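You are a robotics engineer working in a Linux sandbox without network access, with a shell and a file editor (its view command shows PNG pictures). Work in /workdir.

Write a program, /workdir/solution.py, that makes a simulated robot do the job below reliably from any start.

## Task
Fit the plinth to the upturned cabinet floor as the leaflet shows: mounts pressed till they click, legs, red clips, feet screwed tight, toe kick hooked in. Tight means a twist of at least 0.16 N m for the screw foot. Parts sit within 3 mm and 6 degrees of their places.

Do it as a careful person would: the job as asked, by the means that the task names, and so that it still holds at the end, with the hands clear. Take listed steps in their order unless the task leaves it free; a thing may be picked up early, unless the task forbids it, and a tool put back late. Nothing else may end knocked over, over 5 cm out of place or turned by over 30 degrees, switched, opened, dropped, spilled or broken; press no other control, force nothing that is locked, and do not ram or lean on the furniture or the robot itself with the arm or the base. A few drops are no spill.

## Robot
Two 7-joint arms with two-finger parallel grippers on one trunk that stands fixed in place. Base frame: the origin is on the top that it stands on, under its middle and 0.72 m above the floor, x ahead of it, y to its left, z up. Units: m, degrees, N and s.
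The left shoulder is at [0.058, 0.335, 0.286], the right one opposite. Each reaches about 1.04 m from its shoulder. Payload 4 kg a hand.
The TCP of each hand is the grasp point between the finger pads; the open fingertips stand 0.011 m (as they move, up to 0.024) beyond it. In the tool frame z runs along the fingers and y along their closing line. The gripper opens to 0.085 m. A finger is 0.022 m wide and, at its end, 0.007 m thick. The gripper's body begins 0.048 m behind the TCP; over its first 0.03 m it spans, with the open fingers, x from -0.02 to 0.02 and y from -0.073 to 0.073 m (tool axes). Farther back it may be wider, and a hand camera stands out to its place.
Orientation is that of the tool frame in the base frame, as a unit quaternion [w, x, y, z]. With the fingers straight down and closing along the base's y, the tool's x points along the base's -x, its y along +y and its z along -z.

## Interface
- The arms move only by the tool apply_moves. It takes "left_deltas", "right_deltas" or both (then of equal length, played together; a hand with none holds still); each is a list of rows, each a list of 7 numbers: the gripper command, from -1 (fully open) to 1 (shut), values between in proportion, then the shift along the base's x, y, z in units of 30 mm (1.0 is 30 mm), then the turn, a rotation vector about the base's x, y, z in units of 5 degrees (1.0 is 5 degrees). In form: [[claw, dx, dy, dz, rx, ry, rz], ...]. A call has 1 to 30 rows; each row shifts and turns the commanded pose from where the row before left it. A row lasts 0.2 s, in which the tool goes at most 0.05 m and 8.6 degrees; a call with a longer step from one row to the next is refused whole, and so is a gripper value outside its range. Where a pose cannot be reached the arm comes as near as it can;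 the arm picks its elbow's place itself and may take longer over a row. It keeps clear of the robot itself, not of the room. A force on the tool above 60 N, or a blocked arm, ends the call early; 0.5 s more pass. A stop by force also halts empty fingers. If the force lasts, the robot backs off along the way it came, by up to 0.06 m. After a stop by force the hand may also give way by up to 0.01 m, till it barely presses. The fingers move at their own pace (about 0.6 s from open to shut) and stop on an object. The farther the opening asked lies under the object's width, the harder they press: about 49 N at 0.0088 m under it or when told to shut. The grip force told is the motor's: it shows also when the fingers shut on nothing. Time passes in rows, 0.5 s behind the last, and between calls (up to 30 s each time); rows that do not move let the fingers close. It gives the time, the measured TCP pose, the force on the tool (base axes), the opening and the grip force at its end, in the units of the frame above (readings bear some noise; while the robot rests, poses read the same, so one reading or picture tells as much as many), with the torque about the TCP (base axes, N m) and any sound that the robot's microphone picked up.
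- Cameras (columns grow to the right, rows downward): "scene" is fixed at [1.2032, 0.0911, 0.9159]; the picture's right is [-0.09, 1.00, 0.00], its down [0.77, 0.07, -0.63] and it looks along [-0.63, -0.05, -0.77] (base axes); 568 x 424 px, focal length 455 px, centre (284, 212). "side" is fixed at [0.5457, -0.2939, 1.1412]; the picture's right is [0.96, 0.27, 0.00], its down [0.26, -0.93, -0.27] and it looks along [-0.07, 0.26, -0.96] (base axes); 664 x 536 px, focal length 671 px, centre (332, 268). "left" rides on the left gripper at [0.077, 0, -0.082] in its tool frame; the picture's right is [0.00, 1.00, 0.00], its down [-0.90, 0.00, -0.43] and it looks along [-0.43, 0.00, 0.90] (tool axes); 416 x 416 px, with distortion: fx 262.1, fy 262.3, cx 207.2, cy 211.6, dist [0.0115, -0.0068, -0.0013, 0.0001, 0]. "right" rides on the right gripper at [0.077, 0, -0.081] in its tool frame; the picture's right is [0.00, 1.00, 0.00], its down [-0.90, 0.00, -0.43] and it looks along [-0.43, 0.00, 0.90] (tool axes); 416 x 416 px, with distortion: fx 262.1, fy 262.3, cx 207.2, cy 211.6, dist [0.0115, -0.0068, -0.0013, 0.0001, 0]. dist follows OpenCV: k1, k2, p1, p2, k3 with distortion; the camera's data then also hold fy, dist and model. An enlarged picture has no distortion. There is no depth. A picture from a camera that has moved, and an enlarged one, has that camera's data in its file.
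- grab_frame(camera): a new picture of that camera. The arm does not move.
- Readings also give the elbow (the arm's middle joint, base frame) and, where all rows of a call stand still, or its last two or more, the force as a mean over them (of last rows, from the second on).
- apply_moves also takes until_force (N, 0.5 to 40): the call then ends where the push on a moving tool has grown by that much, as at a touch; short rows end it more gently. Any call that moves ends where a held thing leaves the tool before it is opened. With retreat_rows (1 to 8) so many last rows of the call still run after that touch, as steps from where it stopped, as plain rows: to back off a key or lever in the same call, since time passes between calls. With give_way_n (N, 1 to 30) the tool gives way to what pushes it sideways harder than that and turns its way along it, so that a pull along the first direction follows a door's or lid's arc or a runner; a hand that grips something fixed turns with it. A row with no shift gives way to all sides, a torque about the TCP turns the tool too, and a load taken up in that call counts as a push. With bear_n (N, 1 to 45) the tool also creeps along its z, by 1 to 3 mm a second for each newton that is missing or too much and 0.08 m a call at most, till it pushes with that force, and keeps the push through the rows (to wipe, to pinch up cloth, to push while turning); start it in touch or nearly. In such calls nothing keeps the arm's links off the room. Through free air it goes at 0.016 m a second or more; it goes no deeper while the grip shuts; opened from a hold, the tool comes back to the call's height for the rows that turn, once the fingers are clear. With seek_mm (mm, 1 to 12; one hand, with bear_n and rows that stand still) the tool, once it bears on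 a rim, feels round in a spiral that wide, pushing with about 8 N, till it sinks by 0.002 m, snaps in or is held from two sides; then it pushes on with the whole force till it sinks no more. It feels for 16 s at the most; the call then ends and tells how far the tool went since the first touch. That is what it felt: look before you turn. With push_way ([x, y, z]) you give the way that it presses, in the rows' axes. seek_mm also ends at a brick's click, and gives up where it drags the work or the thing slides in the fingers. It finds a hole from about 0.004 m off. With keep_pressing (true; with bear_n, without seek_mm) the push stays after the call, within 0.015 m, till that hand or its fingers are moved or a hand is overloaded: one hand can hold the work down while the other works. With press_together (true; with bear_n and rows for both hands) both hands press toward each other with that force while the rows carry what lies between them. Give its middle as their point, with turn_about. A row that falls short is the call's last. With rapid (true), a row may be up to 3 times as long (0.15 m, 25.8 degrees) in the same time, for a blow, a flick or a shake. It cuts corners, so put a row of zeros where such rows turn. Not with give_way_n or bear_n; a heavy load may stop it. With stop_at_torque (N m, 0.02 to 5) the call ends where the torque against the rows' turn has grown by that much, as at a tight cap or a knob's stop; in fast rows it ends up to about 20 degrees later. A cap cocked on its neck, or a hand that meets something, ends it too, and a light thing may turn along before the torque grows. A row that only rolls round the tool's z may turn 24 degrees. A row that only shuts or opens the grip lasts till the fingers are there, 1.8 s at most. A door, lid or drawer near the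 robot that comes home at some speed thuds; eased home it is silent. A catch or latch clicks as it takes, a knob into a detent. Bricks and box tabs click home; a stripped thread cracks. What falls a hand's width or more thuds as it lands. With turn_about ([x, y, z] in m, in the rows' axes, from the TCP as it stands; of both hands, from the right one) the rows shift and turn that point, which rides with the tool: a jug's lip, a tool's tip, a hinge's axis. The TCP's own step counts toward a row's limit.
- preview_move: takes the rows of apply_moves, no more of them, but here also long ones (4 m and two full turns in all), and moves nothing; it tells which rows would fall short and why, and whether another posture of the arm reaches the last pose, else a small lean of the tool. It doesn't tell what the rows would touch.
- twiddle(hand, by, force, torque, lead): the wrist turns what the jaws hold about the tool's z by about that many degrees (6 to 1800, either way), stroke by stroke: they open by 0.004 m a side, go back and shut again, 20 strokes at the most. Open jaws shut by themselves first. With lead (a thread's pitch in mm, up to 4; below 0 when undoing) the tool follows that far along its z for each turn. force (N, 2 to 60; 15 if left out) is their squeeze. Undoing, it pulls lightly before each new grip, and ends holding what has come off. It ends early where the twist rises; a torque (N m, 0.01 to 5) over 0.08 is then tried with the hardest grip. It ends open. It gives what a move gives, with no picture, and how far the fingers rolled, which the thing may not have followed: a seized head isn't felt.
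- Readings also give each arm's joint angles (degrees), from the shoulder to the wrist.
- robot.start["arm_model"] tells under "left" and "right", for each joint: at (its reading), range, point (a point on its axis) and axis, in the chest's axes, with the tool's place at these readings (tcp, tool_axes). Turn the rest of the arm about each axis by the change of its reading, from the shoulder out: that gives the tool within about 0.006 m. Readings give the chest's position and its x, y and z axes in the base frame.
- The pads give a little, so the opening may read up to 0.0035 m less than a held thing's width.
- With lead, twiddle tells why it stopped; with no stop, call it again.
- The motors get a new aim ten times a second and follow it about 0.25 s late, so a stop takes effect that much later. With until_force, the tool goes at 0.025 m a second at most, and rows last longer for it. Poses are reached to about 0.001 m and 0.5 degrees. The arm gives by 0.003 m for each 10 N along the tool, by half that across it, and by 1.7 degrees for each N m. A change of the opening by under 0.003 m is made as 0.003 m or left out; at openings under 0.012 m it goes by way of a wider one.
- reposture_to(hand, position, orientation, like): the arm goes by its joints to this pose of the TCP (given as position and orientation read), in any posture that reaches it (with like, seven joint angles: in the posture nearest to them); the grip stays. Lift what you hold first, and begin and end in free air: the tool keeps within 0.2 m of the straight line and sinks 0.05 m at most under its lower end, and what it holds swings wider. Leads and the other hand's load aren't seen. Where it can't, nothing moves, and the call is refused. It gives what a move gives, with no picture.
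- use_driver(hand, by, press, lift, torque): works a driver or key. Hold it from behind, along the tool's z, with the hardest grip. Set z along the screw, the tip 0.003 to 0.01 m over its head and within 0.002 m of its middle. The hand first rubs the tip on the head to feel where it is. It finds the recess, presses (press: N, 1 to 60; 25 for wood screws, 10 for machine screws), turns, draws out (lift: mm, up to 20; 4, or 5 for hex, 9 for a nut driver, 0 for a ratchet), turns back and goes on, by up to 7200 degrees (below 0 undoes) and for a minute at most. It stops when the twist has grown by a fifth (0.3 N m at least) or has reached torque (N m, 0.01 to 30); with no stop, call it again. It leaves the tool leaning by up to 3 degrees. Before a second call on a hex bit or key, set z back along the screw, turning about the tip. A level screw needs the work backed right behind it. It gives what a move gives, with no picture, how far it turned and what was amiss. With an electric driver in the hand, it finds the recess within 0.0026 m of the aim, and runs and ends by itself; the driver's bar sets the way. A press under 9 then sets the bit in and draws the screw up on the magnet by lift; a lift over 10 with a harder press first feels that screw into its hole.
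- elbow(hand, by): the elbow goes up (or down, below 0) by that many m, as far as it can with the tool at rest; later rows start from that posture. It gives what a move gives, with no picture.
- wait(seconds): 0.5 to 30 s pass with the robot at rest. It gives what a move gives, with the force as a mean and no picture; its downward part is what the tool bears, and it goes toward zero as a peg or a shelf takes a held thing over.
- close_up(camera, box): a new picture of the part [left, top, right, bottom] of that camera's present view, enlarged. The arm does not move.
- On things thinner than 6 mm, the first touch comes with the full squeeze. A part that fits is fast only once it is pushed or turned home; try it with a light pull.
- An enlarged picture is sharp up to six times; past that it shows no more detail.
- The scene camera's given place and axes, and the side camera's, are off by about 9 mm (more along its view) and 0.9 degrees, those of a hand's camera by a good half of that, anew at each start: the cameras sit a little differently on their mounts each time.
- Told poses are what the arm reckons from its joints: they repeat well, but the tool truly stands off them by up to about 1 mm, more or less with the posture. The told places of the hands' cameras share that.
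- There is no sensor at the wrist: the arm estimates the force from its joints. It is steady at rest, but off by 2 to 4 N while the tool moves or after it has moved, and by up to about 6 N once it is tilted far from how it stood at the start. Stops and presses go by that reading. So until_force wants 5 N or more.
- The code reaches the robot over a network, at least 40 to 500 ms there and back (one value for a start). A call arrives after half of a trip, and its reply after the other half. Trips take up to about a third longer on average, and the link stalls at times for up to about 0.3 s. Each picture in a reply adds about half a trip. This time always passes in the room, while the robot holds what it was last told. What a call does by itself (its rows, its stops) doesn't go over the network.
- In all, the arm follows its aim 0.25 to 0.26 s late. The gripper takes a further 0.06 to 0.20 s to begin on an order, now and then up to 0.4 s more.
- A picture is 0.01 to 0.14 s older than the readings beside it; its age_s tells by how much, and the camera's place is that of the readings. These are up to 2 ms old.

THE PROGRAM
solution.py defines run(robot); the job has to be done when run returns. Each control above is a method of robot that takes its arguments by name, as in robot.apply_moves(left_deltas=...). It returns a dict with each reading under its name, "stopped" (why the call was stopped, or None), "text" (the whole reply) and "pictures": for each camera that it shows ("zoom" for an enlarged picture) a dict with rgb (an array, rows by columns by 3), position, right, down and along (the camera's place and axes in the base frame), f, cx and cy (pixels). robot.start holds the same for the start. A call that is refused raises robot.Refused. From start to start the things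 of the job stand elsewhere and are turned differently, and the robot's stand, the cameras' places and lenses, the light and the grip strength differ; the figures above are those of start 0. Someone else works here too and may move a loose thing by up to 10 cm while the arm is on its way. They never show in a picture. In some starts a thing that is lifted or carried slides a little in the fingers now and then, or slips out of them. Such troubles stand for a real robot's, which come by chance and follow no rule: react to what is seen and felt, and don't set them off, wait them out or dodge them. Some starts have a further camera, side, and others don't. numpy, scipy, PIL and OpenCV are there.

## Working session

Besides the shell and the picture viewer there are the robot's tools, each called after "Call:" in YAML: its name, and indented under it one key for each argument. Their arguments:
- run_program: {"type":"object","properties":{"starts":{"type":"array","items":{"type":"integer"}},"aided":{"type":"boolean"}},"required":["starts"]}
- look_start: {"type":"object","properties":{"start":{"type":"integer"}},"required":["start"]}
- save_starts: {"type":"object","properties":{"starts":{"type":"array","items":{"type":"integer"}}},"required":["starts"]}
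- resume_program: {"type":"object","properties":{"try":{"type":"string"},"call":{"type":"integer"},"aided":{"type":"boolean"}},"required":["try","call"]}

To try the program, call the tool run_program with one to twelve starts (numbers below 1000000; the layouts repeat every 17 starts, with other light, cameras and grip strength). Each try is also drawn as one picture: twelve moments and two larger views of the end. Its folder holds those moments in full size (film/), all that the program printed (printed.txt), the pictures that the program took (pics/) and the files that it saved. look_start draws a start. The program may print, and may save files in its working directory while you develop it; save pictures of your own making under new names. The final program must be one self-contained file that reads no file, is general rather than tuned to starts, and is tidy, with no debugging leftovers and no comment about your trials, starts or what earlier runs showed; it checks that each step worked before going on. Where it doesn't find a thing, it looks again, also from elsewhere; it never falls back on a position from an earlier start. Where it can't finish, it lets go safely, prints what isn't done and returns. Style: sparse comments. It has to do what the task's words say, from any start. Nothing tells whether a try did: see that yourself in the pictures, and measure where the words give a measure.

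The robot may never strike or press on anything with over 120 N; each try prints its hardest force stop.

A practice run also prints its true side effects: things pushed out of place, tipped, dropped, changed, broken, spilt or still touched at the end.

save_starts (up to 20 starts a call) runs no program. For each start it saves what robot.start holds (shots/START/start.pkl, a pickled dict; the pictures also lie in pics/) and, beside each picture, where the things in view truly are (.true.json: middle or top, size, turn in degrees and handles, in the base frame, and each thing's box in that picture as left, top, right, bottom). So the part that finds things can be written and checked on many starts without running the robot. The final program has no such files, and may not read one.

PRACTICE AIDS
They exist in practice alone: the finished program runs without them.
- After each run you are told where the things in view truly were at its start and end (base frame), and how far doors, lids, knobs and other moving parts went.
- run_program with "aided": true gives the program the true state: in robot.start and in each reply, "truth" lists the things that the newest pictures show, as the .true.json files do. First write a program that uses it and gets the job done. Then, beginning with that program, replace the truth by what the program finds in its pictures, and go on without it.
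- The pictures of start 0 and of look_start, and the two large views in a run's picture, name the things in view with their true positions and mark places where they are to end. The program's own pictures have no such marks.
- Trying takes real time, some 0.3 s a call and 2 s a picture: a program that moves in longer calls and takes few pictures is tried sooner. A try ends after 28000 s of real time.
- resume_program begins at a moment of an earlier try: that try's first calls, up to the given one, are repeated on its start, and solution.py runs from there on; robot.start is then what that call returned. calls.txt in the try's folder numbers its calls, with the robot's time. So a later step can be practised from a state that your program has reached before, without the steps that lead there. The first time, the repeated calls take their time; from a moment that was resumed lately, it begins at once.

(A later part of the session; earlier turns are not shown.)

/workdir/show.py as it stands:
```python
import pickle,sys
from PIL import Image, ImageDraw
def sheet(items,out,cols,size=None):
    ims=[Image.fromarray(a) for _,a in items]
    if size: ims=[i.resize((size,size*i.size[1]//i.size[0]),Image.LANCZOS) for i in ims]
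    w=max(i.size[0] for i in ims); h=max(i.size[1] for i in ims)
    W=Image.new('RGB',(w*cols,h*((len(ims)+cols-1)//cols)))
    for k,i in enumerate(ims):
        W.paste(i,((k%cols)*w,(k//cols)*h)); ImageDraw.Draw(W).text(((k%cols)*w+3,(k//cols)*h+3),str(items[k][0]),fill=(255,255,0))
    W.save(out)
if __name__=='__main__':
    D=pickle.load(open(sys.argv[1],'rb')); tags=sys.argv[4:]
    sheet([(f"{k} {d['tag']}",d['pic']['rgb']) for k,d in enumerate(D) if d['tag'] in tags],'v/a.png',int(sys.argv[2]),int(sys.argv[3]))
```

```bash
cd /workdir && ls -la . src && wc -l src/*.py && cat cat.sh sub.py dev.py
```

```text
.:
total 220
drwxr-xr-x  9 agent agent  4096 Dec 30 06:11 .
drwxr-xr-x 22 root  root   4096 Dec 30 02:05 ..
-rw-r--r--  1 agent agent   196 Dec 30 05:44 all7.sh
-rw-r--r--  1 agent agent  3065 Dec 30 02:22 cal_an.py
-rwxr-xr-x  1 agent agent   295 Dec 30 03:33 cat.sh
drwxr-xr-x  2 agent agent  4096 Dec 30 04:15 data
-rw-r--r--  1 agent agent  2250 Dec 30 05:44 dev.py
-rw-r--r--  1 agent agent   984 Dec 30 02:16 exp1.py
-rw-r--r--  1 agent agent   900 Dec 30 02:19 exp2.py
-rw-r--r--  1 agent agent   996 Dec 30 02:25 exp3.py
-rw-r--r--  1 agent agent  2963 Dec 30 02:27 exp4.py
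-rw-r--r--  1 agent agent  4118 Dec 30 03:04 exp5.py
-rw-r--r--  1 agent agent  2071 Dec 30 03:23 exp6.py
-rw-r--r--  1 agent agent  2098 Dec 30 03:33 exp7.py
-rw-r--r--  1 agent agent  2615 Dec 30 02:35 geo_cal.py
-rw-r--r--  1 agent agent   379 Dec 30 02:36 geo_jig.py
-rw-r--r--  1 agent agent  3827 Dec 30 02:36 geo_parts.py
-rw-r--r--  1 agent agent  1674 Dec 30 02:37 geo_parts2.py
-rw-r--r--  1 agent agent   561 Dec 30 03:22 kin2.py
-rw-r--r--  1 agent agent   594 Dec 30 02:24 kin_an.py
-rw-r--r--  1 agent agent  3196 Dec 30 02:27 lib0.py
-rw-r--r--  1 agent agent   440 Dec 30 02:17 mont.py
drwxr-xr-x  2 agent agent  4096 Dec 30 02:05 pics
-rw-r--r--  1 agent agent   340 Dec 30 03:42 prep.py
drwxr-xr-x 31 agent agent  4096 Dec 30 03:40 runs
drwxr-xr-x 23 agent agent  4096 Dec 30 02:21 shots
-rw-r--r--  1 agent agent   750 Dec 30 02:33 show.py
-rw-r--r--  1 agent agent 40940 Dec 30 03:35 solution.py
drwxr-xr-x  2 agent agent  4096 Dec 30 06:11 src
drwxr-xr-x  3 agent agent  4096 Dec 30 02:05 start0
-rw-r--r--  1 agent agent   262 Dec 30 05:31 sub.py
-rw-r--r--  1 agent agent   527 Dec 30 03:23 t1.py
-rw-r--r--  1 agent agent   907 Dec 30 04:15 t10.py
-rw-r--r--  1 agent agent   396 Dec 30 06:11 t11.py
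-rw-r--r--  1 agent agent  1155 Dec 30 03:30 t2.py
-rw-r--r--  1 agent agent   560 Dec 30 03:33 t3.py
-rw-r--r--  1 agent agent   187 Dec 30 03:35 t4.py
-rw-r--r--  1 agent agent  2282 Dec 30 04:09 t5.py
-rw-r--r--  1 agent agent   550 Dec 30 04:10 t6.py
-rw-r--r--  1 agent agent  2484 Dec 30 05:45 t7.py
-rw-r--r--  1 agent agent   581 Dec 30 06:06 t8.py
-rw-r--r--  1 agent agent  1806 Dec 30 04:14 t9.py
-rw-r--r--  1 agent agent   735 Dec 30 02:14 tab.py
drwxr-xr-x  2 agent agent  4096 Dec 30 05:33 v

src:
total 100
drwxr-xr-x 2 agent agent  4096 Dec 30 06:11 .
drwxr-xr-x 9 agent agent  4096 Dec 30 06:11 ..
-rw-r--r-- 1 agent agent  1721 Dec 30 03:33 a_base.py
-rw-r--r-- 1 agent agent  4226 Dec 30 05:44 b_shape.py
-rw-r--r-- 1 agent agent  7041 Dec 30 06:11 c_view.py
-rw-r--r-- 1 agent agent  3408 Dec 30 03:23 d_chain.py
-rw-r--r-- 1 agent agent  5022 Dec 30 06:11 e_models.py
-rw-r--r-- 1 agent agent  5987 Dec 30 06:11 f_parts.py
-rw-r--r-- 1 agent agent 15696 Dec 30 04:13 g_arm.py
-rw-r--r-- 1 agent agent  4760 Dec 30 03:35 h_floor.py
-rw-r--r-- 1 agent agent 12409 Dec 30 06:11 i_find.py
-rw-r--r-- 1 agent agent  8665 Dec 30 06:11 j_plan.py
   72 src/a_base.py
   86 src/b_shape.py
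  144 src/c_view.py
   73 src/d_chain.py
  117 src/e_models.py
   99 src/f_parts.py
  313 src/g_arm.py
   94 src/h_floor.py
  213 src/i_find.py
  163 src/j_plan.py
 1374 total
#!/bin/bash
# usage: cat.sh [tail files]: builds solution.py from src/ plus the given files
python3 - "$@" <<'PY'
import glob,sys
parts=[open(f).read().strip('\n') for f in sorted(glob.glob('/workdir/src/*.py'))+sys.argv[1:]]
open('/workdir/solution.py','w').write('\n\n\n'.join(parts)+'\n')
PY
def sub(f,a,b,n=1):
    s=open(f).read(); assert s.count(a)>=1,(f,a); open(f,'w').write(s.replace(a,b) if n==0 else s.replace(a,b,n))
def between(f,a,b,new):
    s=open(f).read(); i=s.index(a); j=s.index(b,i) if b else len(s); open(f,'w').write(s[:i]+new+s[j:])
import glob,pickle,sys,time
import numpy as np
np.set_printoptions(precision=4,suppress=True,linewidth=170)
for _f in sorted(glob.glob('/workdir/src/*.py')): exec(compile(open(_f).read(),_f,'exec'),globals())
from show import sheet
def overlay(view,items,scale=1):
    im=np.clip(255*(view.rgb/255)**0.6,0,255).astype(np.uint8)
    if scale!=1: im=cv2.resize(im,None,fx=scale,fy=scale,interpolation=cv2.INTER_CUBIC)
    for shape,T in items:
        P,_,ol=in_sight(shape,T,view); ol=ol.any(1)
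        for p,o in zip((view.project(P)+.5)*scale-.5,ol):
            cv2.circle(im,(int(p[0]*16),int(p[1]*16)),12,(0,255,0) if o else (0,200,255),-1,cv2.LINE_AA,4)
    return im
class FakeCam:
    def __init__(s,name,told): s.name=name; s.told=s.mount=told; s.arm=name in('left','right')
CH=[Chain([.06,.33,.2858]),Chain([.06,-.33,.2858])]
def load(path):
    D=pickle.load(open(path,'rb')); cams={}; views=[]
    for d in D['views']:
        c=cams.setdefault(d['cam'],FakeCam(d['cam'],d['told'])); v=View(d['pic'],c,d['tool'])
        v.hands=[(hand(w).shape,T) for w,T in d['hands']]; v.links=np.vstack([x for c,q in zip(CH,d['q']) for x in Arm.links(c,q)[:2]]); v.q=d['q']; views.append(v)
    return views,D['truth']
def u8(v): return np.clip(v.rgb,0,255).astype(np.uint8)
ALL=list(range(16))+[50]
def survey(s):
    d,J,m=pickle.load(open(f'/workdir/data/{s}.pkl','rb')); vs,tr=load(d+'/survey.pkl')
    for v in vs: v.camera.mount=m[v.camera.name]; v.T=v.tool@v.camera.mount
    return vs,tr,J
def crops(views,items,centre,r=.06,size=230,mask=None):
    out=[]
    for k,v in enumerate(views):
        if not v.shows(np.array([centre]))[0]: continue
        c=v.project(np.array(centre)); h=r*v.f/v.depth(np.array(centre)); s=size/2/h
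        A=np.array([[s,0,size/2-s*c[0]],[0,s,size/2-s*c[1]]])
        rgb=255*(v.rgb/255)**.7
        if mask is not None: rgb=rgb*(.5+.5*mask[v][...,None]/255)
        im=np.ascontiguousarray(np.clip(cv2.warpAffine(rgb,A,(size,size)),0,255).astype(np.uint8))
        for (shape,T),col in zip(items,[(0,255,0),(255,0,255),(255,255,0)]*9):
            for p in v.project(in_sight(shape,T,v)[0])*s+A[:,2]: cv2.circle(im,(int(p[0]*16),int(p[1]*16)),10,col,-1,cv2.LINE_AA,4)
        out.append((k,im))
    return out
```

```bash
cd /workdir && cat src/a_base.py src/b_shape.py src/c_view.py
```

```text
"""Fits the plinth to the cabinet floor: mounts, legs, clips, feet and toe kick."""
import functools
import heapq
import itertools

import cv2
import numpy as np
from scipy.optimize import least_squares
from scipy.spatial.transform import Rotation

MM = 0.001
X, Y, Z = np.eye(3)


class Trouble(Exception):
    """A step did not work; the caller may try it another way."""


# ---------------------------------------------------------------- geometry

def unit(v):
    return v / np.maximum(np.linalg.norm(v, axis=-1, keepdims=True), 1e-12)


def turn(axis, degrees):
    return Rotation.from_rotvec(np.multiply.outer(degrees, axis), degrees=True).as_matrix()


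def rotvec(R):
    return Rotation.from_matrix(R).as_rotvec(degrees=True)


def angle(a, b):
    return np.degrees(np.arccos(np.clip(np.sum(unit(a) * unit(b), -1), -1, 1)))


def align(a, b):
    """The least turn that takes direction a to direction b."""
    axis = np.cross(a, b)
    if np.linalg.norm(axis) < 1e-9:
        axis = np.cross(a, X if abs(a[0]) < 0.9 else Y)
    return turn(unit(axis), angle(a, b))


def pose(p=(0, 0, 0), R=np.eye(3)):
    p, R = np.asarray(p, float), np.asarray(R, float)
    T = np.zeros(np.broadcast_shapes(p.shape[:-1], R.shape[:-2]) + (4, 4))
    T[..., :3, :3], T[..., :3, 3], T[..., 3, 3] = R, p, 1
    return T


def inv(T):
    return np.linalg.inv(T)


def place(T, points):
    return np.asarray(points) @ np.swapaxes(T[..., :3, :3], -1, -2) + (
        T[..., None, :3, 3] if T.ndim > 2 else T[:3, 3])


def shifted(T, by):
    return pose(T[..., :3, 3] + by, T[..., :3, :3])


def heading(v):
    return np.degrees(np.arctan2(v[..., 1], v[..., 0]))


def wrap(degrees):
    return (degrees + 180) % 360 - 180


# ---------------------------------------------------------------- shapes (mm)

def rect(hx, hy, z, x=0.0, y=0.0):
    return [(x + a * hx, y + b * hy, z) for a, b in ((1, 1), (-1, 1), (-1, -1), (1, -1))]


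def circle(r, z, x=0.0, y=0.0, n=12):
    return [(x + r * np.cos(a), y + r * np.sin(a), z) for a in np.arange(n) * 2 * np.pi / n]


def block(x0, x1, y0, y1, z0, z1):
    return [rect((x1 - x0) / 2, (y1 - y0) / 2, z, (x0 + x1) / 2, (y0 + y1) / 2) for z in (z0, z1)]


class Shape:
    """Solids lofted through rings, as faces and as points along their edges."""

    def __init__(self, lofts, spacing=2.5, seam=None):
        quads, edges = [], []
        for rings in lofts:
            rings = np.array(rings, float) * MM
            n = rings.shape[1]
            if not np.allclose(rings[0], rings[-1]):
                ends = np.repeat(rings[[0, -1]].mean(1, keepdims=True), n, 1)
                rings = np.concatenate([ends[:1], rings, ends[1:]])
            a, b = rings[:-1], rings[1:]
            q = np.stack([a, np.roll(a, -1, 1), np.roll(b, -1, 1), b], 2)
            normal = self.facing(q)
            quads += list(q.reshape(-1, 4, 3))
            for k, j in itertools.product(range(len(q)), range(n)):
                edges.append((q[k, j, 0], q[k, j, 1], normal[k - 1, j], normal[k, j], False))
                edges.append((q[k, j, 0], q[k, j, 3], normal[k, j - 1], normal[k, j], n > 4))
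        self.quads, self.spacing = np.array(quads), spacing * MM
        self.normals = self.facing(self.quads)
        self.corners = np.unique(self.quads.reshape(-1, 3).round(6), axis=0)
        self.radius = np.linalg.norm(self.corners, axis=1).max()
        rows = []
        for a, b, n1, n2, smooth in edges:
            length = np.linalg.norm(b - a)
            if length > 0.9 * MM and angle(n1, n2) > 2:
                count = max(1, round(length / MM / spacing))
                rows += [(*(a + (b - a) * (i + 0.5) / count), *((b - a) / length), *n1, *n2, smooth)
                         for i in range(count)]
        rows = np.array(rows)
        if seam:
            rows = rows[~seam(*(rows[:, :3] / MM).T)]
        self.points, self.along, self.n1, self.n2 = np.split(rows[:, :12], 4, 1)
        self.smooth = rows[:, 12] > 0

    def skin(self):
        """Points spread over the faces, each with its share of the face as a vector."""
        points, areas = [], []
        for a, b, c, d in self.quads:
            spans = max(np.linalg.norm(b - a), np.linalg.norm(c - d)), np.linalg.norm(d - a)
            s, t = (v.reshape(-1, 1) for v in np.meshgrid(*[
                (np.arange(n) + 0.5) / n for n in np.ceil(np.array(spans) / self.spacing + 1e-6)]))
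            points.append((1 - t) * (a + s * (b - a)) + t * (d + s * (c - d)))
            areas.append(np.cross((1 - t) * (b - a) + t * (c - d), (1 - s) * (d - a) + s * (c - b)) / len(s))
        return np.concatenate(points), np.concatenate(areas)

    @staticmethod
    def facing(q):
        return unit(np.cross(q[..., 2, :] - q[..., 0, :], q[..., 3, :] - q[..., 1, :]))

    def covers(self, eye, points, behind=0.3 * MM):
        """Which points this shape hides from the eye (all in its own frame)."""
        q = self.quads - eye
        reach = np.einsum("fi,fi->f", q[:, 0], self.normals)
        front = reach < 0
        q, rays = q[front], (points - eye).T
        inside = (np.cross(q, np.roll(q, -1, 1)) @ rays <= 1e-13).all(1)
        return (inside & (self.normals[front] @ rays < reach[front, None] - behind)).any(0)

    def visible(self, eye):
        """Indices of the edge points seen from the eye, and the way out for those on the outline."""
        rays = eye - self.points
        f1, f2 = (np.einsum("ni,ni->n", rays, n) > 0 for n in (self.n1, self.n2))
        seen = np.flatnonzero((f1 != f2) | (f1 & f2 & ~self.smooth))
        seen = seen[~self.covers(eye, self.points[seen])]
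        out = unit(np.cross(self.along[seen], rays[seen]))
        out *= np.sign(np.einsum("ni,ni->n", out, self.n1[seen] + self.n2[seen]))[:, None]
        outline = (f1 != f2)[seen] & ~self.covers(eye, self.points[seen] + 0.8 * MM * out, -1.0)
        return seen, out * outline[:, None]


# ---------------------------------------------------------------- pictures

def hidden_from(eye, points, blockers):
    hidden = np.zeros(len(points), bool)
    rays = unit(points - eye)
    for shape, T in blockers:
        way = T[:3, 3] - eye
        if len(rays) and (rays @ way).max() ** 2 > way @ way - shape.radius ** 2:
            hidden |= shape.covers(-way @ T[:3, :3], (points - T[:3, 3]) @ T[:3, :3], -0.002)
    return hidden


class View:
    """One picture with the camera's pose (x right, y down, z along)."""

    def __init__(self, picture, camera, tool):
        self.rgb = cv2.GaussianBlur(picture["rgb"].astype(np.float32), (0, 0), 0.7)
        self.f = float(picture["f"])
        self.centre = np.array([picture["cx"], picture["cy"]]) - 0.5
        self.size = np.array(self.rgb.shape[1::-1])
        self.camera, self.tool = camera, tool
        self.T = tool @ camera.mount
        self.hands, self.links = [], np.zeros((0, 4))

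    @property
    def eye(self):
        return self.T[:3, 3]

    def project(self, points):
        q = (points - self.eye) @ self.T[:3, :3]
        return self.f * q[..., :2] / np.maximum(q[..., 2:], 1e-3) + self.centre

    def depth(self, points):
        return (points - self.eye) @ self.T[:3, 2]

    def rays(self, pixels):
        q = (np.asarray(pixels) - self.centre) / self.f
        return np.concatenate([q, np.ones_like(q[..., :1])], -1) @ self.T[:3, :3].T

    def on_plane(self, pixels, z):
        rays = self.rays(pixels)
        return self.eye + rays * (z - self.eye[2]) / np.minimum(rays[..., 2:], -1e-3)

    def sample(self, pixels, image=None):
        grid = pixels.reshape(len(pixels), -1, 2).astype(np.float32)
        image = self.rgb if image is None else image
        found = cv2.remap(image, grid, None, cv2.INTER_LINEAR, borderMode=cv2.BORDER_REPLICATE)
        return found.reshape(pixels.shape[:-1] + image.shape[2:])

    def frames(self, points):
        uv = self.project(points)
        return ((uv > 3) & (uv < self.size - 4)).all(-1) & (self.depth(points) > 0.02)

    def shows(self, points, blockers=()):
        return self.frames(points) & ~hidden_from(self.eye, points, [*self.hands, *blockers])

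    def paint(self, image, shape, T, value):
        """Fills the shape's outline."""
        quads = place(T, shape.quads.reshape(-1, 3)).reshape(-1, 4, 3)
        for quad in quads[self.depth(quads).min(1) > 0.004]:
            corners = np.clip(self.project(quad), -3e4, 3e4)
            cv2.fillConvexPoly(image, (corners * 16).astype(np.int32), value, shift=4)

    def colours(self):
        """For each colour, how surely (0 to 255) each pixel has it, going by the jig's board."""
        r, g, b = np.moveaxis(np.log(self.rgb + 4) - self.camera.board, -1, 0)
        light, warm, purple = (r + g + b) / 3, r - b, r - 2 * g + b

        def ramp(value, width):
            return np.clip(0.5 + value / width, 0, 1)

        plain = (ramp(0.18 - abs(purple - 0.16) + 0.4 * np.maximum(-0.9 - light, 0), 0.1)
                 * ramp(np.interp(light, (-1.8, -1.05, 0.3), (0.3, -0.14, -0.39)) - warm, 0.1))
        dark = np.interp(warm, (-0.56, -0.45, -0.3, 0), (-0.35, -0.8, -1, -1.2)) - light
        maps = {"black": plain * ramp(dark + 0.08, 0.2), "grey": plain * ramp(0.12 - dark, 0.2),
                "white": plain * ramp(light + 0.2, 0.2), "red": ramp(purple - 0.35, 0.15) * ramp(warm, 0.2),
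                "green": ramp(-0.03 - purple, 0.08) * ramp(-0.2 - warm, 0.1),
                "orange": ramp(warm - 0.45, 0.1) * ramp(0.42 - purple, 0.1)}
        return {name: (255 * share).astype(np.uint8) for name, share in maps.items()}

    def edges(self, points, along, reach):
        """Looks across each edge for the likeliest step in colour: how far aside, and how surely."""
        uv = self.project(points)
        tangent = unit(self.project(points + 1e-4 * along) - uv)
        normal = tangent[:, ::-1] * (1, -1)
        span = max(reach * self.f / np.median(self.depth(points)), 1.5)
        step = max(1.0, span / 12)
        offsets = np.arange(-np.ceil(span / step) - 2, np.ceil(span / step) + 3) * step
        grid = (uv[:, None, None] + offsets[:, None, None] * normal[:, None, None]
                + np.array([-3, -1.5, 0, 1.5, 3])[:, None] * tangent[:, None, None])
        strip = self.sample(grid).mean(2)
        jump = np.linalg.norm(strip[:, 2:] - strip[:, :-2], axis=2)
        level = np.linalg.norm(strip[:, 2:] + strip[:, :-2], axis=2) / 2
        contrast = (jump / (level + 25))[:, 1:-1]
        left, mid, right = jump[:, :-2], jump[:, 1:-1], jump[:, 2:]
        where = offsets[2:-2] + step * np.clip(0.5 * (left - right) / np.minimum(
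            left - 2 * mid + right, -1e-6), -0.5, 0.5)
        merit = (np.tanh(contrast / 0.15) * np.exp(-0.7 * (where / span) ** 2)
                 * ((mid >= left) & (mid > right)))
        best = np.arange(len(uv)), merit.argmax(1)
        hit = uv + where[best][:, None] * normal
        planes = unit(np.cross(self.rays(hit), self.rays(hit + tangent)))
        misfit = np.einsum("ni,ni->n", planes, points - self.eye)
        return planes, misfit, np.tanh(contrast[best] / 0.1) ** 2 * (merit[best] > 0)


def in_sight(shape, T, view, blockers=()):
    """The visible edge points, their directions, and the way out for those on the outline."""
    seen, out = shape.visible(place(inv(T), view.eye))
    points = place(T, shape.points[seen])
    ok = view.shows(points, blockers)
    return points[ok], shape.along[seen[ok]] @ T[:3, :3].T, out[ok] @ T[:3, :3].T


def sharp_edges(view, points, along, out, reach):
    planes, misfit, weight = view.edges(points, along, reach)
    return planes, misfit, weight * np.where(out.any(1), 1, 0.5) / (1 + (2.5 * misfit / reach) ** 2)


def fit(shape, T, views, blockers=(), reaches=(2.5, 1.5, 1.5, 1, 0.7), stiffness=None, finder=sharp_edges):
    """Pulls the shape's edges onto those of the pictures; stiffness (6 x 6) holds it near T."""
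    moved = np.zeros(6)
    for reach in np.array(reaches) * MM:
        H = np.diag([1e-2] * 3 + [1e-5] * 3)
        g = np.zeros(6)
        for view in views:
            points, along, out = in_sight(shape, T, view, blockers)
            if len(points) > 3:
                planes, misfit, weight = finder(view, points, along, out, reach)
                J = np.hstack([planes, np.cross(points - T[:3, 3], planes)])
                H, g = H + J.T @ (J * weight[:, None]), g + J.T @ (weight * misfit)
        if stiffness is not None:
            H, g = H + stiffness, g + stiffness @ moved
        step = -np.linalg.solve(H, g)
        moved += step
        T = pose(T[:3, 3] + step[:3], Rotation.from_rotvec(step[3:]).as_matrix() @ T[:3, :3])
    return T


def firm(shifts, turns, R=np.eye(3)):
    """The stiffness for a pose that is known to so many mm and degrees along and about R's axes."""
    axes = np.kron(np.eye(2), R)
    return axes @ np.diag((1.5 * MM / np.r_[np.multiply(shifts, MM), np.radians(turns)]) ** 2) @ axes.T
```

```bash
cd /workdir && cat src/d_chain.py src/e_models.py src/f_parts.py
```

```text
# ---------------------------------------------------------------- kinematics

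UPPER, FORE, HAND = 0.4208, 0.3143, 0.3095
LIMITS = np.array([175, 126, 175, 145, 175, 117, 175])
DOWN = np.diag([-1.0, 1, -1])


def about(axis, degrees):
    """Turns about y (1) or z (2), for arrays of angles."""
    c, s = np.cos(np.radians(degrees)), np.sin(np.radians(degrees))
    i, j = (axis + 1) % 3, (axis + 2) % 3
    R = np.zeros(np.shape(degrees) + (3, 3))
    R[..., axis, axis], R[..., i, i], R[..., j, j], R[..., j, i], R[..., i, j] = 1, c, c, s, -s
    return R


def seen_in(R, v):
    return np.einsum("...ji,...j->...i", R, v)


class Chain:
    """A seven-joint arm whose joints turn about z, y, z, y, z, y, z when it points straight up."""

    def __init__(self, shoulder):
        self.shoulder = np.asarray(shoulder, float)
        self.out = np.sign(shoulder[1])
        self.signs = np.array([-1, 1, 1, 1, 1, 1, 1] if self.out > 0 else [1, 1, -1, 1, -1, 1, -1])

    def forward(self, q):
        """Elbow, wrist and tool pose."""
        q = np.moveaxis(np.asarray(q, float), -1, 0)
        R = about(2, q[0]) @ about(1, q[1])
        elbow = self.shoulder + R @ (0, 0.0118 * self.out, UPPER)
        R = R @ about(2, q[2]) @ about(1, q[3])
        wrist = elbow + R @ (0, -0.013 * self.out, FORE)
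        R = R @ about(2, q[4]) @ about(1, q[5]) @ about(2, q[6] + 180)
        return elbow, wrist, pose(wrist + HAND * R[..., 2], R)

    def backward(self, T, swivel, lean=1, flip=1):
        """Joint angles for tool poses and elbow swivels; NaN where out of reach."""
        goal = T[..., :3, 3] - HAND * T[..., :3, 2] - self.shoulder
        swivel = np.radians(swivel)[..., None]
        error = 0.0
        for _ in range(3):
            v = goal - error
            d = np.linalg.norm(v, axis=-1, keepdims=True)
            u, up = v / d, unit(Z - v * v[..., 2:] / d ** 2)
            along = (UPPER ** 2 - FORE ** 2 + d ** 2) / (2 * d)
            aside = np.sqrt(np.where(abs(along) < UPPER, UPPER ** 2 - along ** 2, np.nan))
            e = along * u + aside * (np.cos(swivel) * up + np.sin(swivel) * np.cross(up, u))
            q0, q1 = heading(e * np.asarray(lean)[..., None]), lean * angle(e, Z)
            R = about(2, q0) @ about(1, q1)
            fore = seen_in(R, v - e)
            q2, q3 = heading(fore), angle(fore, Z)
            R4 = R @ about(2, q2) @ about(1, q3)
            error = self.out * (0.0118 * R[..., 1] - 0.013 * R4[..., 1])
        W = np.swapaxes(R4, -1, -2) @ T[..., :3, :3]
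        side = np.asarray(flip)[..., None]
        return np.stack([q0, q1, q2, q3, heading(W[..., 2] * side), flip * angle(W[..., 2], Z),
                         heading(W[..., 2, :2] * (1, -1) * side)], -1)

    def postures(self, T):
        """Many postures for each tool pose, and the strain of each (inf if impossible)."""
        swivel, lean, flip = np.array(list(itertools.product(range(-75, 76, 15), (1, -1), (1, -1)))).T
        q = self.backward(T[..., None, :, :], swivel, lean, flip)
        return q, self.strain(q) + (swivel / 45) ** 2 + 0.3 * (lean < 0) + 0.5 * (flip < 0)

    @staticmethod
    def strain(q):
        room = LIMITS - abs(q)
        room[..., 3] = np.minimum(room[..., 3], q[..., 3] - 10)
        cost = (np.maximum(1 - room / 25, 0) ** 2).sum(-1) * 3 + np.maximum(1 - abs(q[..., 5]) / 25, 0)
        return np.where(room.min(-1) > 3, cost, np.inf)
# ---------------------------------------------------------------- solids (given in mm)

def slab(x0, x1, y0, y1, z0, z1):
    return np.array([x0 + x1, y0 + y1, z0 + z1, abs(x1 - x0), abs(y1 - y0), abs(z1 - z0), 0, 0]) / 2 * MM


def rod(r, z0, z1, x=0, y=0):
    return np.array([x, y, (z0 + z1) / 2, 0, 0, (z1 - z0) / 2, r, 0]) * MM


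def extent(solids):
    return solids[:, 3:6] + solids[:, 6:7] * (1, 1, 0) + solids[:, 7:]


def distance(solids, points):
    """Signed distance to solids: rows of middle, half size, radius in plan and radius all round."""
    x, y, z = np.moveaxis(abs(points[..., None, :] - solids[:, :3]) - solids[:, 3:6], -1, 0)
    plan = np.hypot(np.maximum(x, 0), np.maximum(y, 0)) + np.minimum(np.maximum(x, y), 0) - solids[:, 6]
    gap = np.hypot(np.maximum(plan, 0), np.maximum(z, 0)) + np.minimum(np.maximum(plan, z), 0)
    return (gap - solids[:, 7]).min(-1)


def balls(solids, largest=0.02):
    """Spheres that fill the solids and stand out of them a little."""
    found = []
    for middle, half in zip(solids[:, :3], extent(solids)):
        r = np.clip(half.min(), 0.00325, largest)
        spans = [np.linspace(-h + 0.6 * r, h - 0.6 * r, int(np.ceil((h - 0.6 * r) / r * 1.25)) + 1)
                 if h > 1.05 * r else [0.0] for h in half]
        found += [(*(middle + p), r) for p in itertools.product(*spans)]
    return np.array(found)


def carried(T, spheres):
    centres = place(T, spheres[:, :3])
    return np.concatenate([centres, np.broadcast_to(spheres[:, 3:], centres.shape[:-1] + (1,))], -1)


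def outline(solids):
    """The shape of the solids, for what they hide."""
    rings = [[circle(r, z + s * hz, x, y) if r else rect(hx, hy, z + s * hz, x, y) for s in (-1, 1)]
             for x, y, z, hx, hy, hz, r, _ in solids / MM]
    return Shape(rings, spacing=100)


class Body:
    def __init__(self, solids, T=np.eye(4), shape=None):
        self.solids, self.T, self.shape = np.array(solids), T, shape
        self.low = (self.solids[:, :3] - extent(self.solids)).min(0)
        self.high = (self.solids[:, :3] + extent(self.solids)).max(0)


def clearance(bodies, spheres, most=0.03):
    """The least gap between each set of spheres and the bodies or the bench top."""
    flat = spheres.reshape(-1, 4)
    centres, radii = flat[:, :3], flat[:, 3]
    gaps = np.minimum(centres[:, 2] - radii, most)
    low, high, reach = centres.min(0), centres.max(0), radii[:, None] + most
    for body in bodies:
        middle = place(body.T, (body.low + body.high) / 2)
        if np.linalg.norm(middle - np.clip(middle, low, high)) > np.linalg.norm(body.high - body.low) / 2 + reach.max():
            continue
        local = (centres - body.T[:3, 3]) @ body.T[:3, :3]
        near = np.flatnonzero(((local > body.low - reach) & (local < body.high + reach)).all(1))
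        gaps[near] = np.minimum(gaps[near], distance(body.solids, local[near]) - radii[near])
    return gaps.reshape(spheres.shape[:-1]).min(-1)


# ---------------------------------------------------------------- the gripper

FULL_OPEN = 0.085


def fingertip(width):
    """How far the fingertips stand beyond the TCP."""
    return np.sqrt(0.05715 ** 2 - (width / 2 - 0.005) ** 2) - 0.0325


class Hand:
    """The gripper at an opening of so many whole millimetres."""

    def __init__(self, opening):
        h, t = opening / 2, fingertip(opening * MM) / MM
        fingers = [slab(-x, x, s * y0, s * y1, z0, z1) for s in (1, -1) for x, y0, y1, z0, z1 in (
            (11, h, h + 6.5, t - 42.5, t), (8, h + 6.5, h + 13, t - 42, t - 8),
            (18, h + 4, h + 30, t - 64, t - 44), (14, 36, max(61, h + 28), -100, t - 60))]
        self.front = np.array(fingers + [slab(-20, 20, -42, 42, -90, -51)])
        self.solids = np.vstack([self.front, slab(-36, 36, -36, 36, -150, -92), slab(-54, -31, -14, 14, -120, -78),
                                 slab(40, 96, -15, 15, -122, -80), slab(0, 76, -45, 45, -195, -150)])
        self.balls = balls(self.solids)
        self.balls[:, 3] += 0.004 * (self.balls[:, 2] < -0.07)

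    def shape(self):
        return outline(self.front)


@functools.cache
def hand_at(opening):
    return Hand(opening)


def hand(width):
    return hand_at(int(np.clip(round(width / MM), 0, 85)))


# ---------------------------------------------------------------- the jig, from the middle of the floor

FLOOR_TOP = 0.032
CORNERS = np.array([(x, y, 0) for y in (-45, 65) for x in (-115, 115)]) * MM
HOLES = np.array([corner + (x, 0, FLOOR_TOP) for corner in CORNERS for x in (-0.016, 0.016)])
JIG = np.array([slab(-160, 160, -105, 105, 14, 32), slab(-440, 440, -140, 190, 0, 14),
                slab(-390, -210, -112.5, 37.5, 14, 28), slab(185, 415, 85, 135, 14, 29),
                slab(-110, 110, -117, 117, 14, 26), slab(-172, 172, -63, 63, 14, 26)]
               + [slab(x - 9, x + 9, y - 6, y + 6, 14, 42) for x in (-60, 60) for y in (144, 168)])
JIG_SHAPE = outline(JIG)
BENCH = np.array([(-640, -185), (640, 620)]) * MM
# ---------------------------------------------------------------- the parts, each upright about its own middle

class Kind:
    """What a kind of part looks like, what room it takes and where it can be gripped."""

    def __init__(self, name, colour, folds, shape, solids, sites, twins=(), rests=None, bare=None):
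        self.name, self.colour, self.shape, self.sites, self.twins = name, colour, shape, sites, twins
        self.solids = np.array(solids)
        self.balls = balls(self.solids, max(0.008, shape.radius / 12))
        self.turns = pose(R=turn(Z, np.arange(folds) * 360 / folds))
        self.round = folds > 4
        self.grain = max(0.003, shape.radius / 16)
        self.signs = np.where(bare(*shape.skin[0].T / MM), -1, 1) if bare else np.ones(len(shape.skin[0]))
        if rests is None:
            k = np.arange(200)
            ups = turn(Z, 137.508 * k) @ turn(Y, np.degrees(np.arccos(1 - k / 99.5)))
            self.attitudes = (ups[:, None] @ turn(Z, np.arange(0, 360 / folds, 15))).reshape(-1, 3, 3)
        else:
            self.attitudes = (turn(Z, np.arange(0, 360, 4))[:, None] @ turn(X, rests)).reshape(-1, 3, 3)

    def grasps(self):
        """Tool poses in the part's frame, the widths they hold and the cost of a small contact."""
        found = []
        for middle, axis, width in self.sites:
            width, tip = width * MM, fingertip(width * MM)
            pads = np.array(list(itertools.product(
                (-width / 2, width / 2), np.arange(-10, 11, 2) * MM, tip - np.arange(3, 36, 2) * MM)))[:, [1, 0, 2]]
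            for pitch, depth in itertools.product(range(0, 360, 15), range(0, 25, 3)):
                R = turn(axis, pitch) @ np.column_stack([np.cross(Z, axis), axis, -Z])
                T = pose(np.multiply(middle, MM) + R[:, 2] * (depth * MM - tip), R)
                area = 4 * (distance(self.solids, place(T, pads)) < 0.8 * MM).reshape(2, -1).sum(1).min()
                skin = place(inv(T), self.shape.skin[0])
                if area > 30 and distance(hand(width + 0.004).front, skin).min() > 1.6 * MM and all(
                        distance(hand(width + 0.012).front, skin + back * Z).min() > 0.002 for back in (0, 0.012, 0.03)):
                    found.append((T, width, 200 / area))
        return tuple(np.array(column) for column in zip(*found))

    def nearest(self, T, like):
        """The same pose, given by the one of its equal turns that is most like another."""
        if self.round:
            return pose(T[:3, 3], align(like[:3, 2], T[:3, 2]) @ like[:3, :3])
        return max(T @ self.turns, key=lambda option: np.sum(option[:3, :3] * like[:3, :3]))

    def apart(self, a, b):
        """Distance and angle between two poses."""
        a = self.nearest(a, b)
        return np.linalg.norm(a[:3, 3] - b[:3, 3]), np.linalg.norm(rotvec(a[:3, :3] @ b[:3, :3].T))


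def tube(outer, inner, mouth, y=0):
    return [rect(h, h, z, y=y) for h, z in (
        (outer, -8), (outer, 8), (mouth, 8), (inner, 8 - mouth + inner), (inner, -8), (outer, -8))]


def walls(outer, inner, z0, z1):
    return ([slab(s * inner, s * outer, -outer, outer, z0, z1) for s in (1, -1)]
            + [slab(-outer, outer, s * inner, s * outer, z0, z1) for s in (1, -1)])


NUDGES = [pose((x * MM, y * MM, 0), turn(Z, a)) for x, y, a in (
    (5, 0, 0), (-5, 0, 0), (0, 4, 1.5), (0, 4, -1.5), (0, -4, 1.5), (0, -4, -1.5), (0, 8, 0), (0, -8, 0))]
PINS = np.array([(x, 18.25, -22.3) for x in (-115, 115)]) * MM
MOUNT = Kind("mount", "black", 2, Shape(
    [block(-27.83, 27.83, -21.8, 21.8, -5.3, -1.4),
     [rect(h, h, z) for h, z in ((18, -1.4), (18, 18), (14.85, 18), (13.35, 16.5), (13.35, -1))]]
    + [[circle(1.6, -18, x), circle(3.8, -12, x), circle(3.8, -5.3, x)] for x in (-16, 16)]),
    [slab(-28, 28, -22, 22, -6, -1), *walls(18, 13.35, -1, 18), rod(3.5, -18, -6, -16), rod(3.5, -18, -6, 16)],
    [((0, 0, 12.5), X, 36), ((0, 0, 12.5), Y, 36), ((0, 0, -3.5), X, 56), ((0, 0, -3.5), Y, 44)])
LEG = Kind("leg", "grey", 4, Shape(
    [[rect(h, h, z) for h, z in ((11.55, -41.5), (13, -38.5), (13, 25.5), (11.55, 28.5))],
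     [circle(r, z, n=16) for r, z in ((5.5, 28.5), (5.5, 38.8), (5.1, 41.5))]]),
    [slab(-13, 13, -13, 13, -41.5, 28.5), rod(5.5, 28.5, 41.5)],
    [((0, 0, z), Y, 26) for z in (-22, -6, 8, 18)], [[pose((0, 0, z), turn(X, 180)) for z in (0, -0.013)]])
CLIP = Kind("clip", "red", 1, Shape(
    [tube(18, 13.35, 14.85), tube(8, 3.55, 5.6, -31), block(-6, 6, -23, -18, -8, 8)], 2,
    lambda x, y, z: (abs(x) < 5.9) & (abs(y + 20.5) < 2.6)),
    [*walls(18, 13.35, -8, 8), slab(-8, 8, -39, -23, -8, 8), slab(-6, 6, -23, -18, -8, 8)],
    [site for s in (1, -1) for site in (((0, 0, 0), s * X, 36), ((0, -10.5, 0), s * Y, 57))], [[pose(R=turn(Y, 180))]])
FOOT = Kind("foot", "black", 24, Shape(
    [[circle(r, z, n=24) for r, z in ((6.3, 0), (6.3, -14), (13.1, -14), (13.1, 4), (21.3, 4), (21.3, 14))]]),
    [rod(13.1, -14, 4), rod(21.3, 4, 14)], [((0, 0, 9), Y, 42.6), ((0, 0, -9), Y, 26.2)])
KICK = Kind("toe kick", "green", 1, Shape(
    [block(-160, 160, -4.25, 4.25, -49, 49)] + [solid for x, y, z in PINS / MM for solid in (
        block(x - 9, x + 9, 4.25, 6.25, -7, 18.5), block(x - 6, x + 6, 6.25, 21.75, -8, -5),
        [circle(r, h, x, y, 8) for r, h in ((1.8, z), (3, z + 3), (3, -8))])], 5),
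    [slab(-160, 160, -4.25, 4.25, -49, 49)] + [slab(x - 6, x + 6, 4, 22, -22, -5) for x in PINS[:, 0] / MM],
    [((0, 0, z), s * Y, 8.5) for z in (37, -37) for s in (1, -1)],
    [NUDGES, NUDGES[:6], [pose(R=turn(axis, 180)) for axis in (X, Y, Z)]],
    (0, 90, 180, 270), lambda x, y, z: abs(abs(y) - 4.25) > 0.01)
LEAFLET = Kind("leaflet", "white", 1, Shape([block(-210, 210, 0, 2, -148.5, 148.5)], 10),
               [slab(-212, 212, -2, 50, -150, 150)], [], [NUDGES], (-30,))


class Part(Body):
    def __init__(self, kind, T):
        super().__init__(kind.solids, T, kind.shape)
        self.kind = kind
        self.seated = False
```

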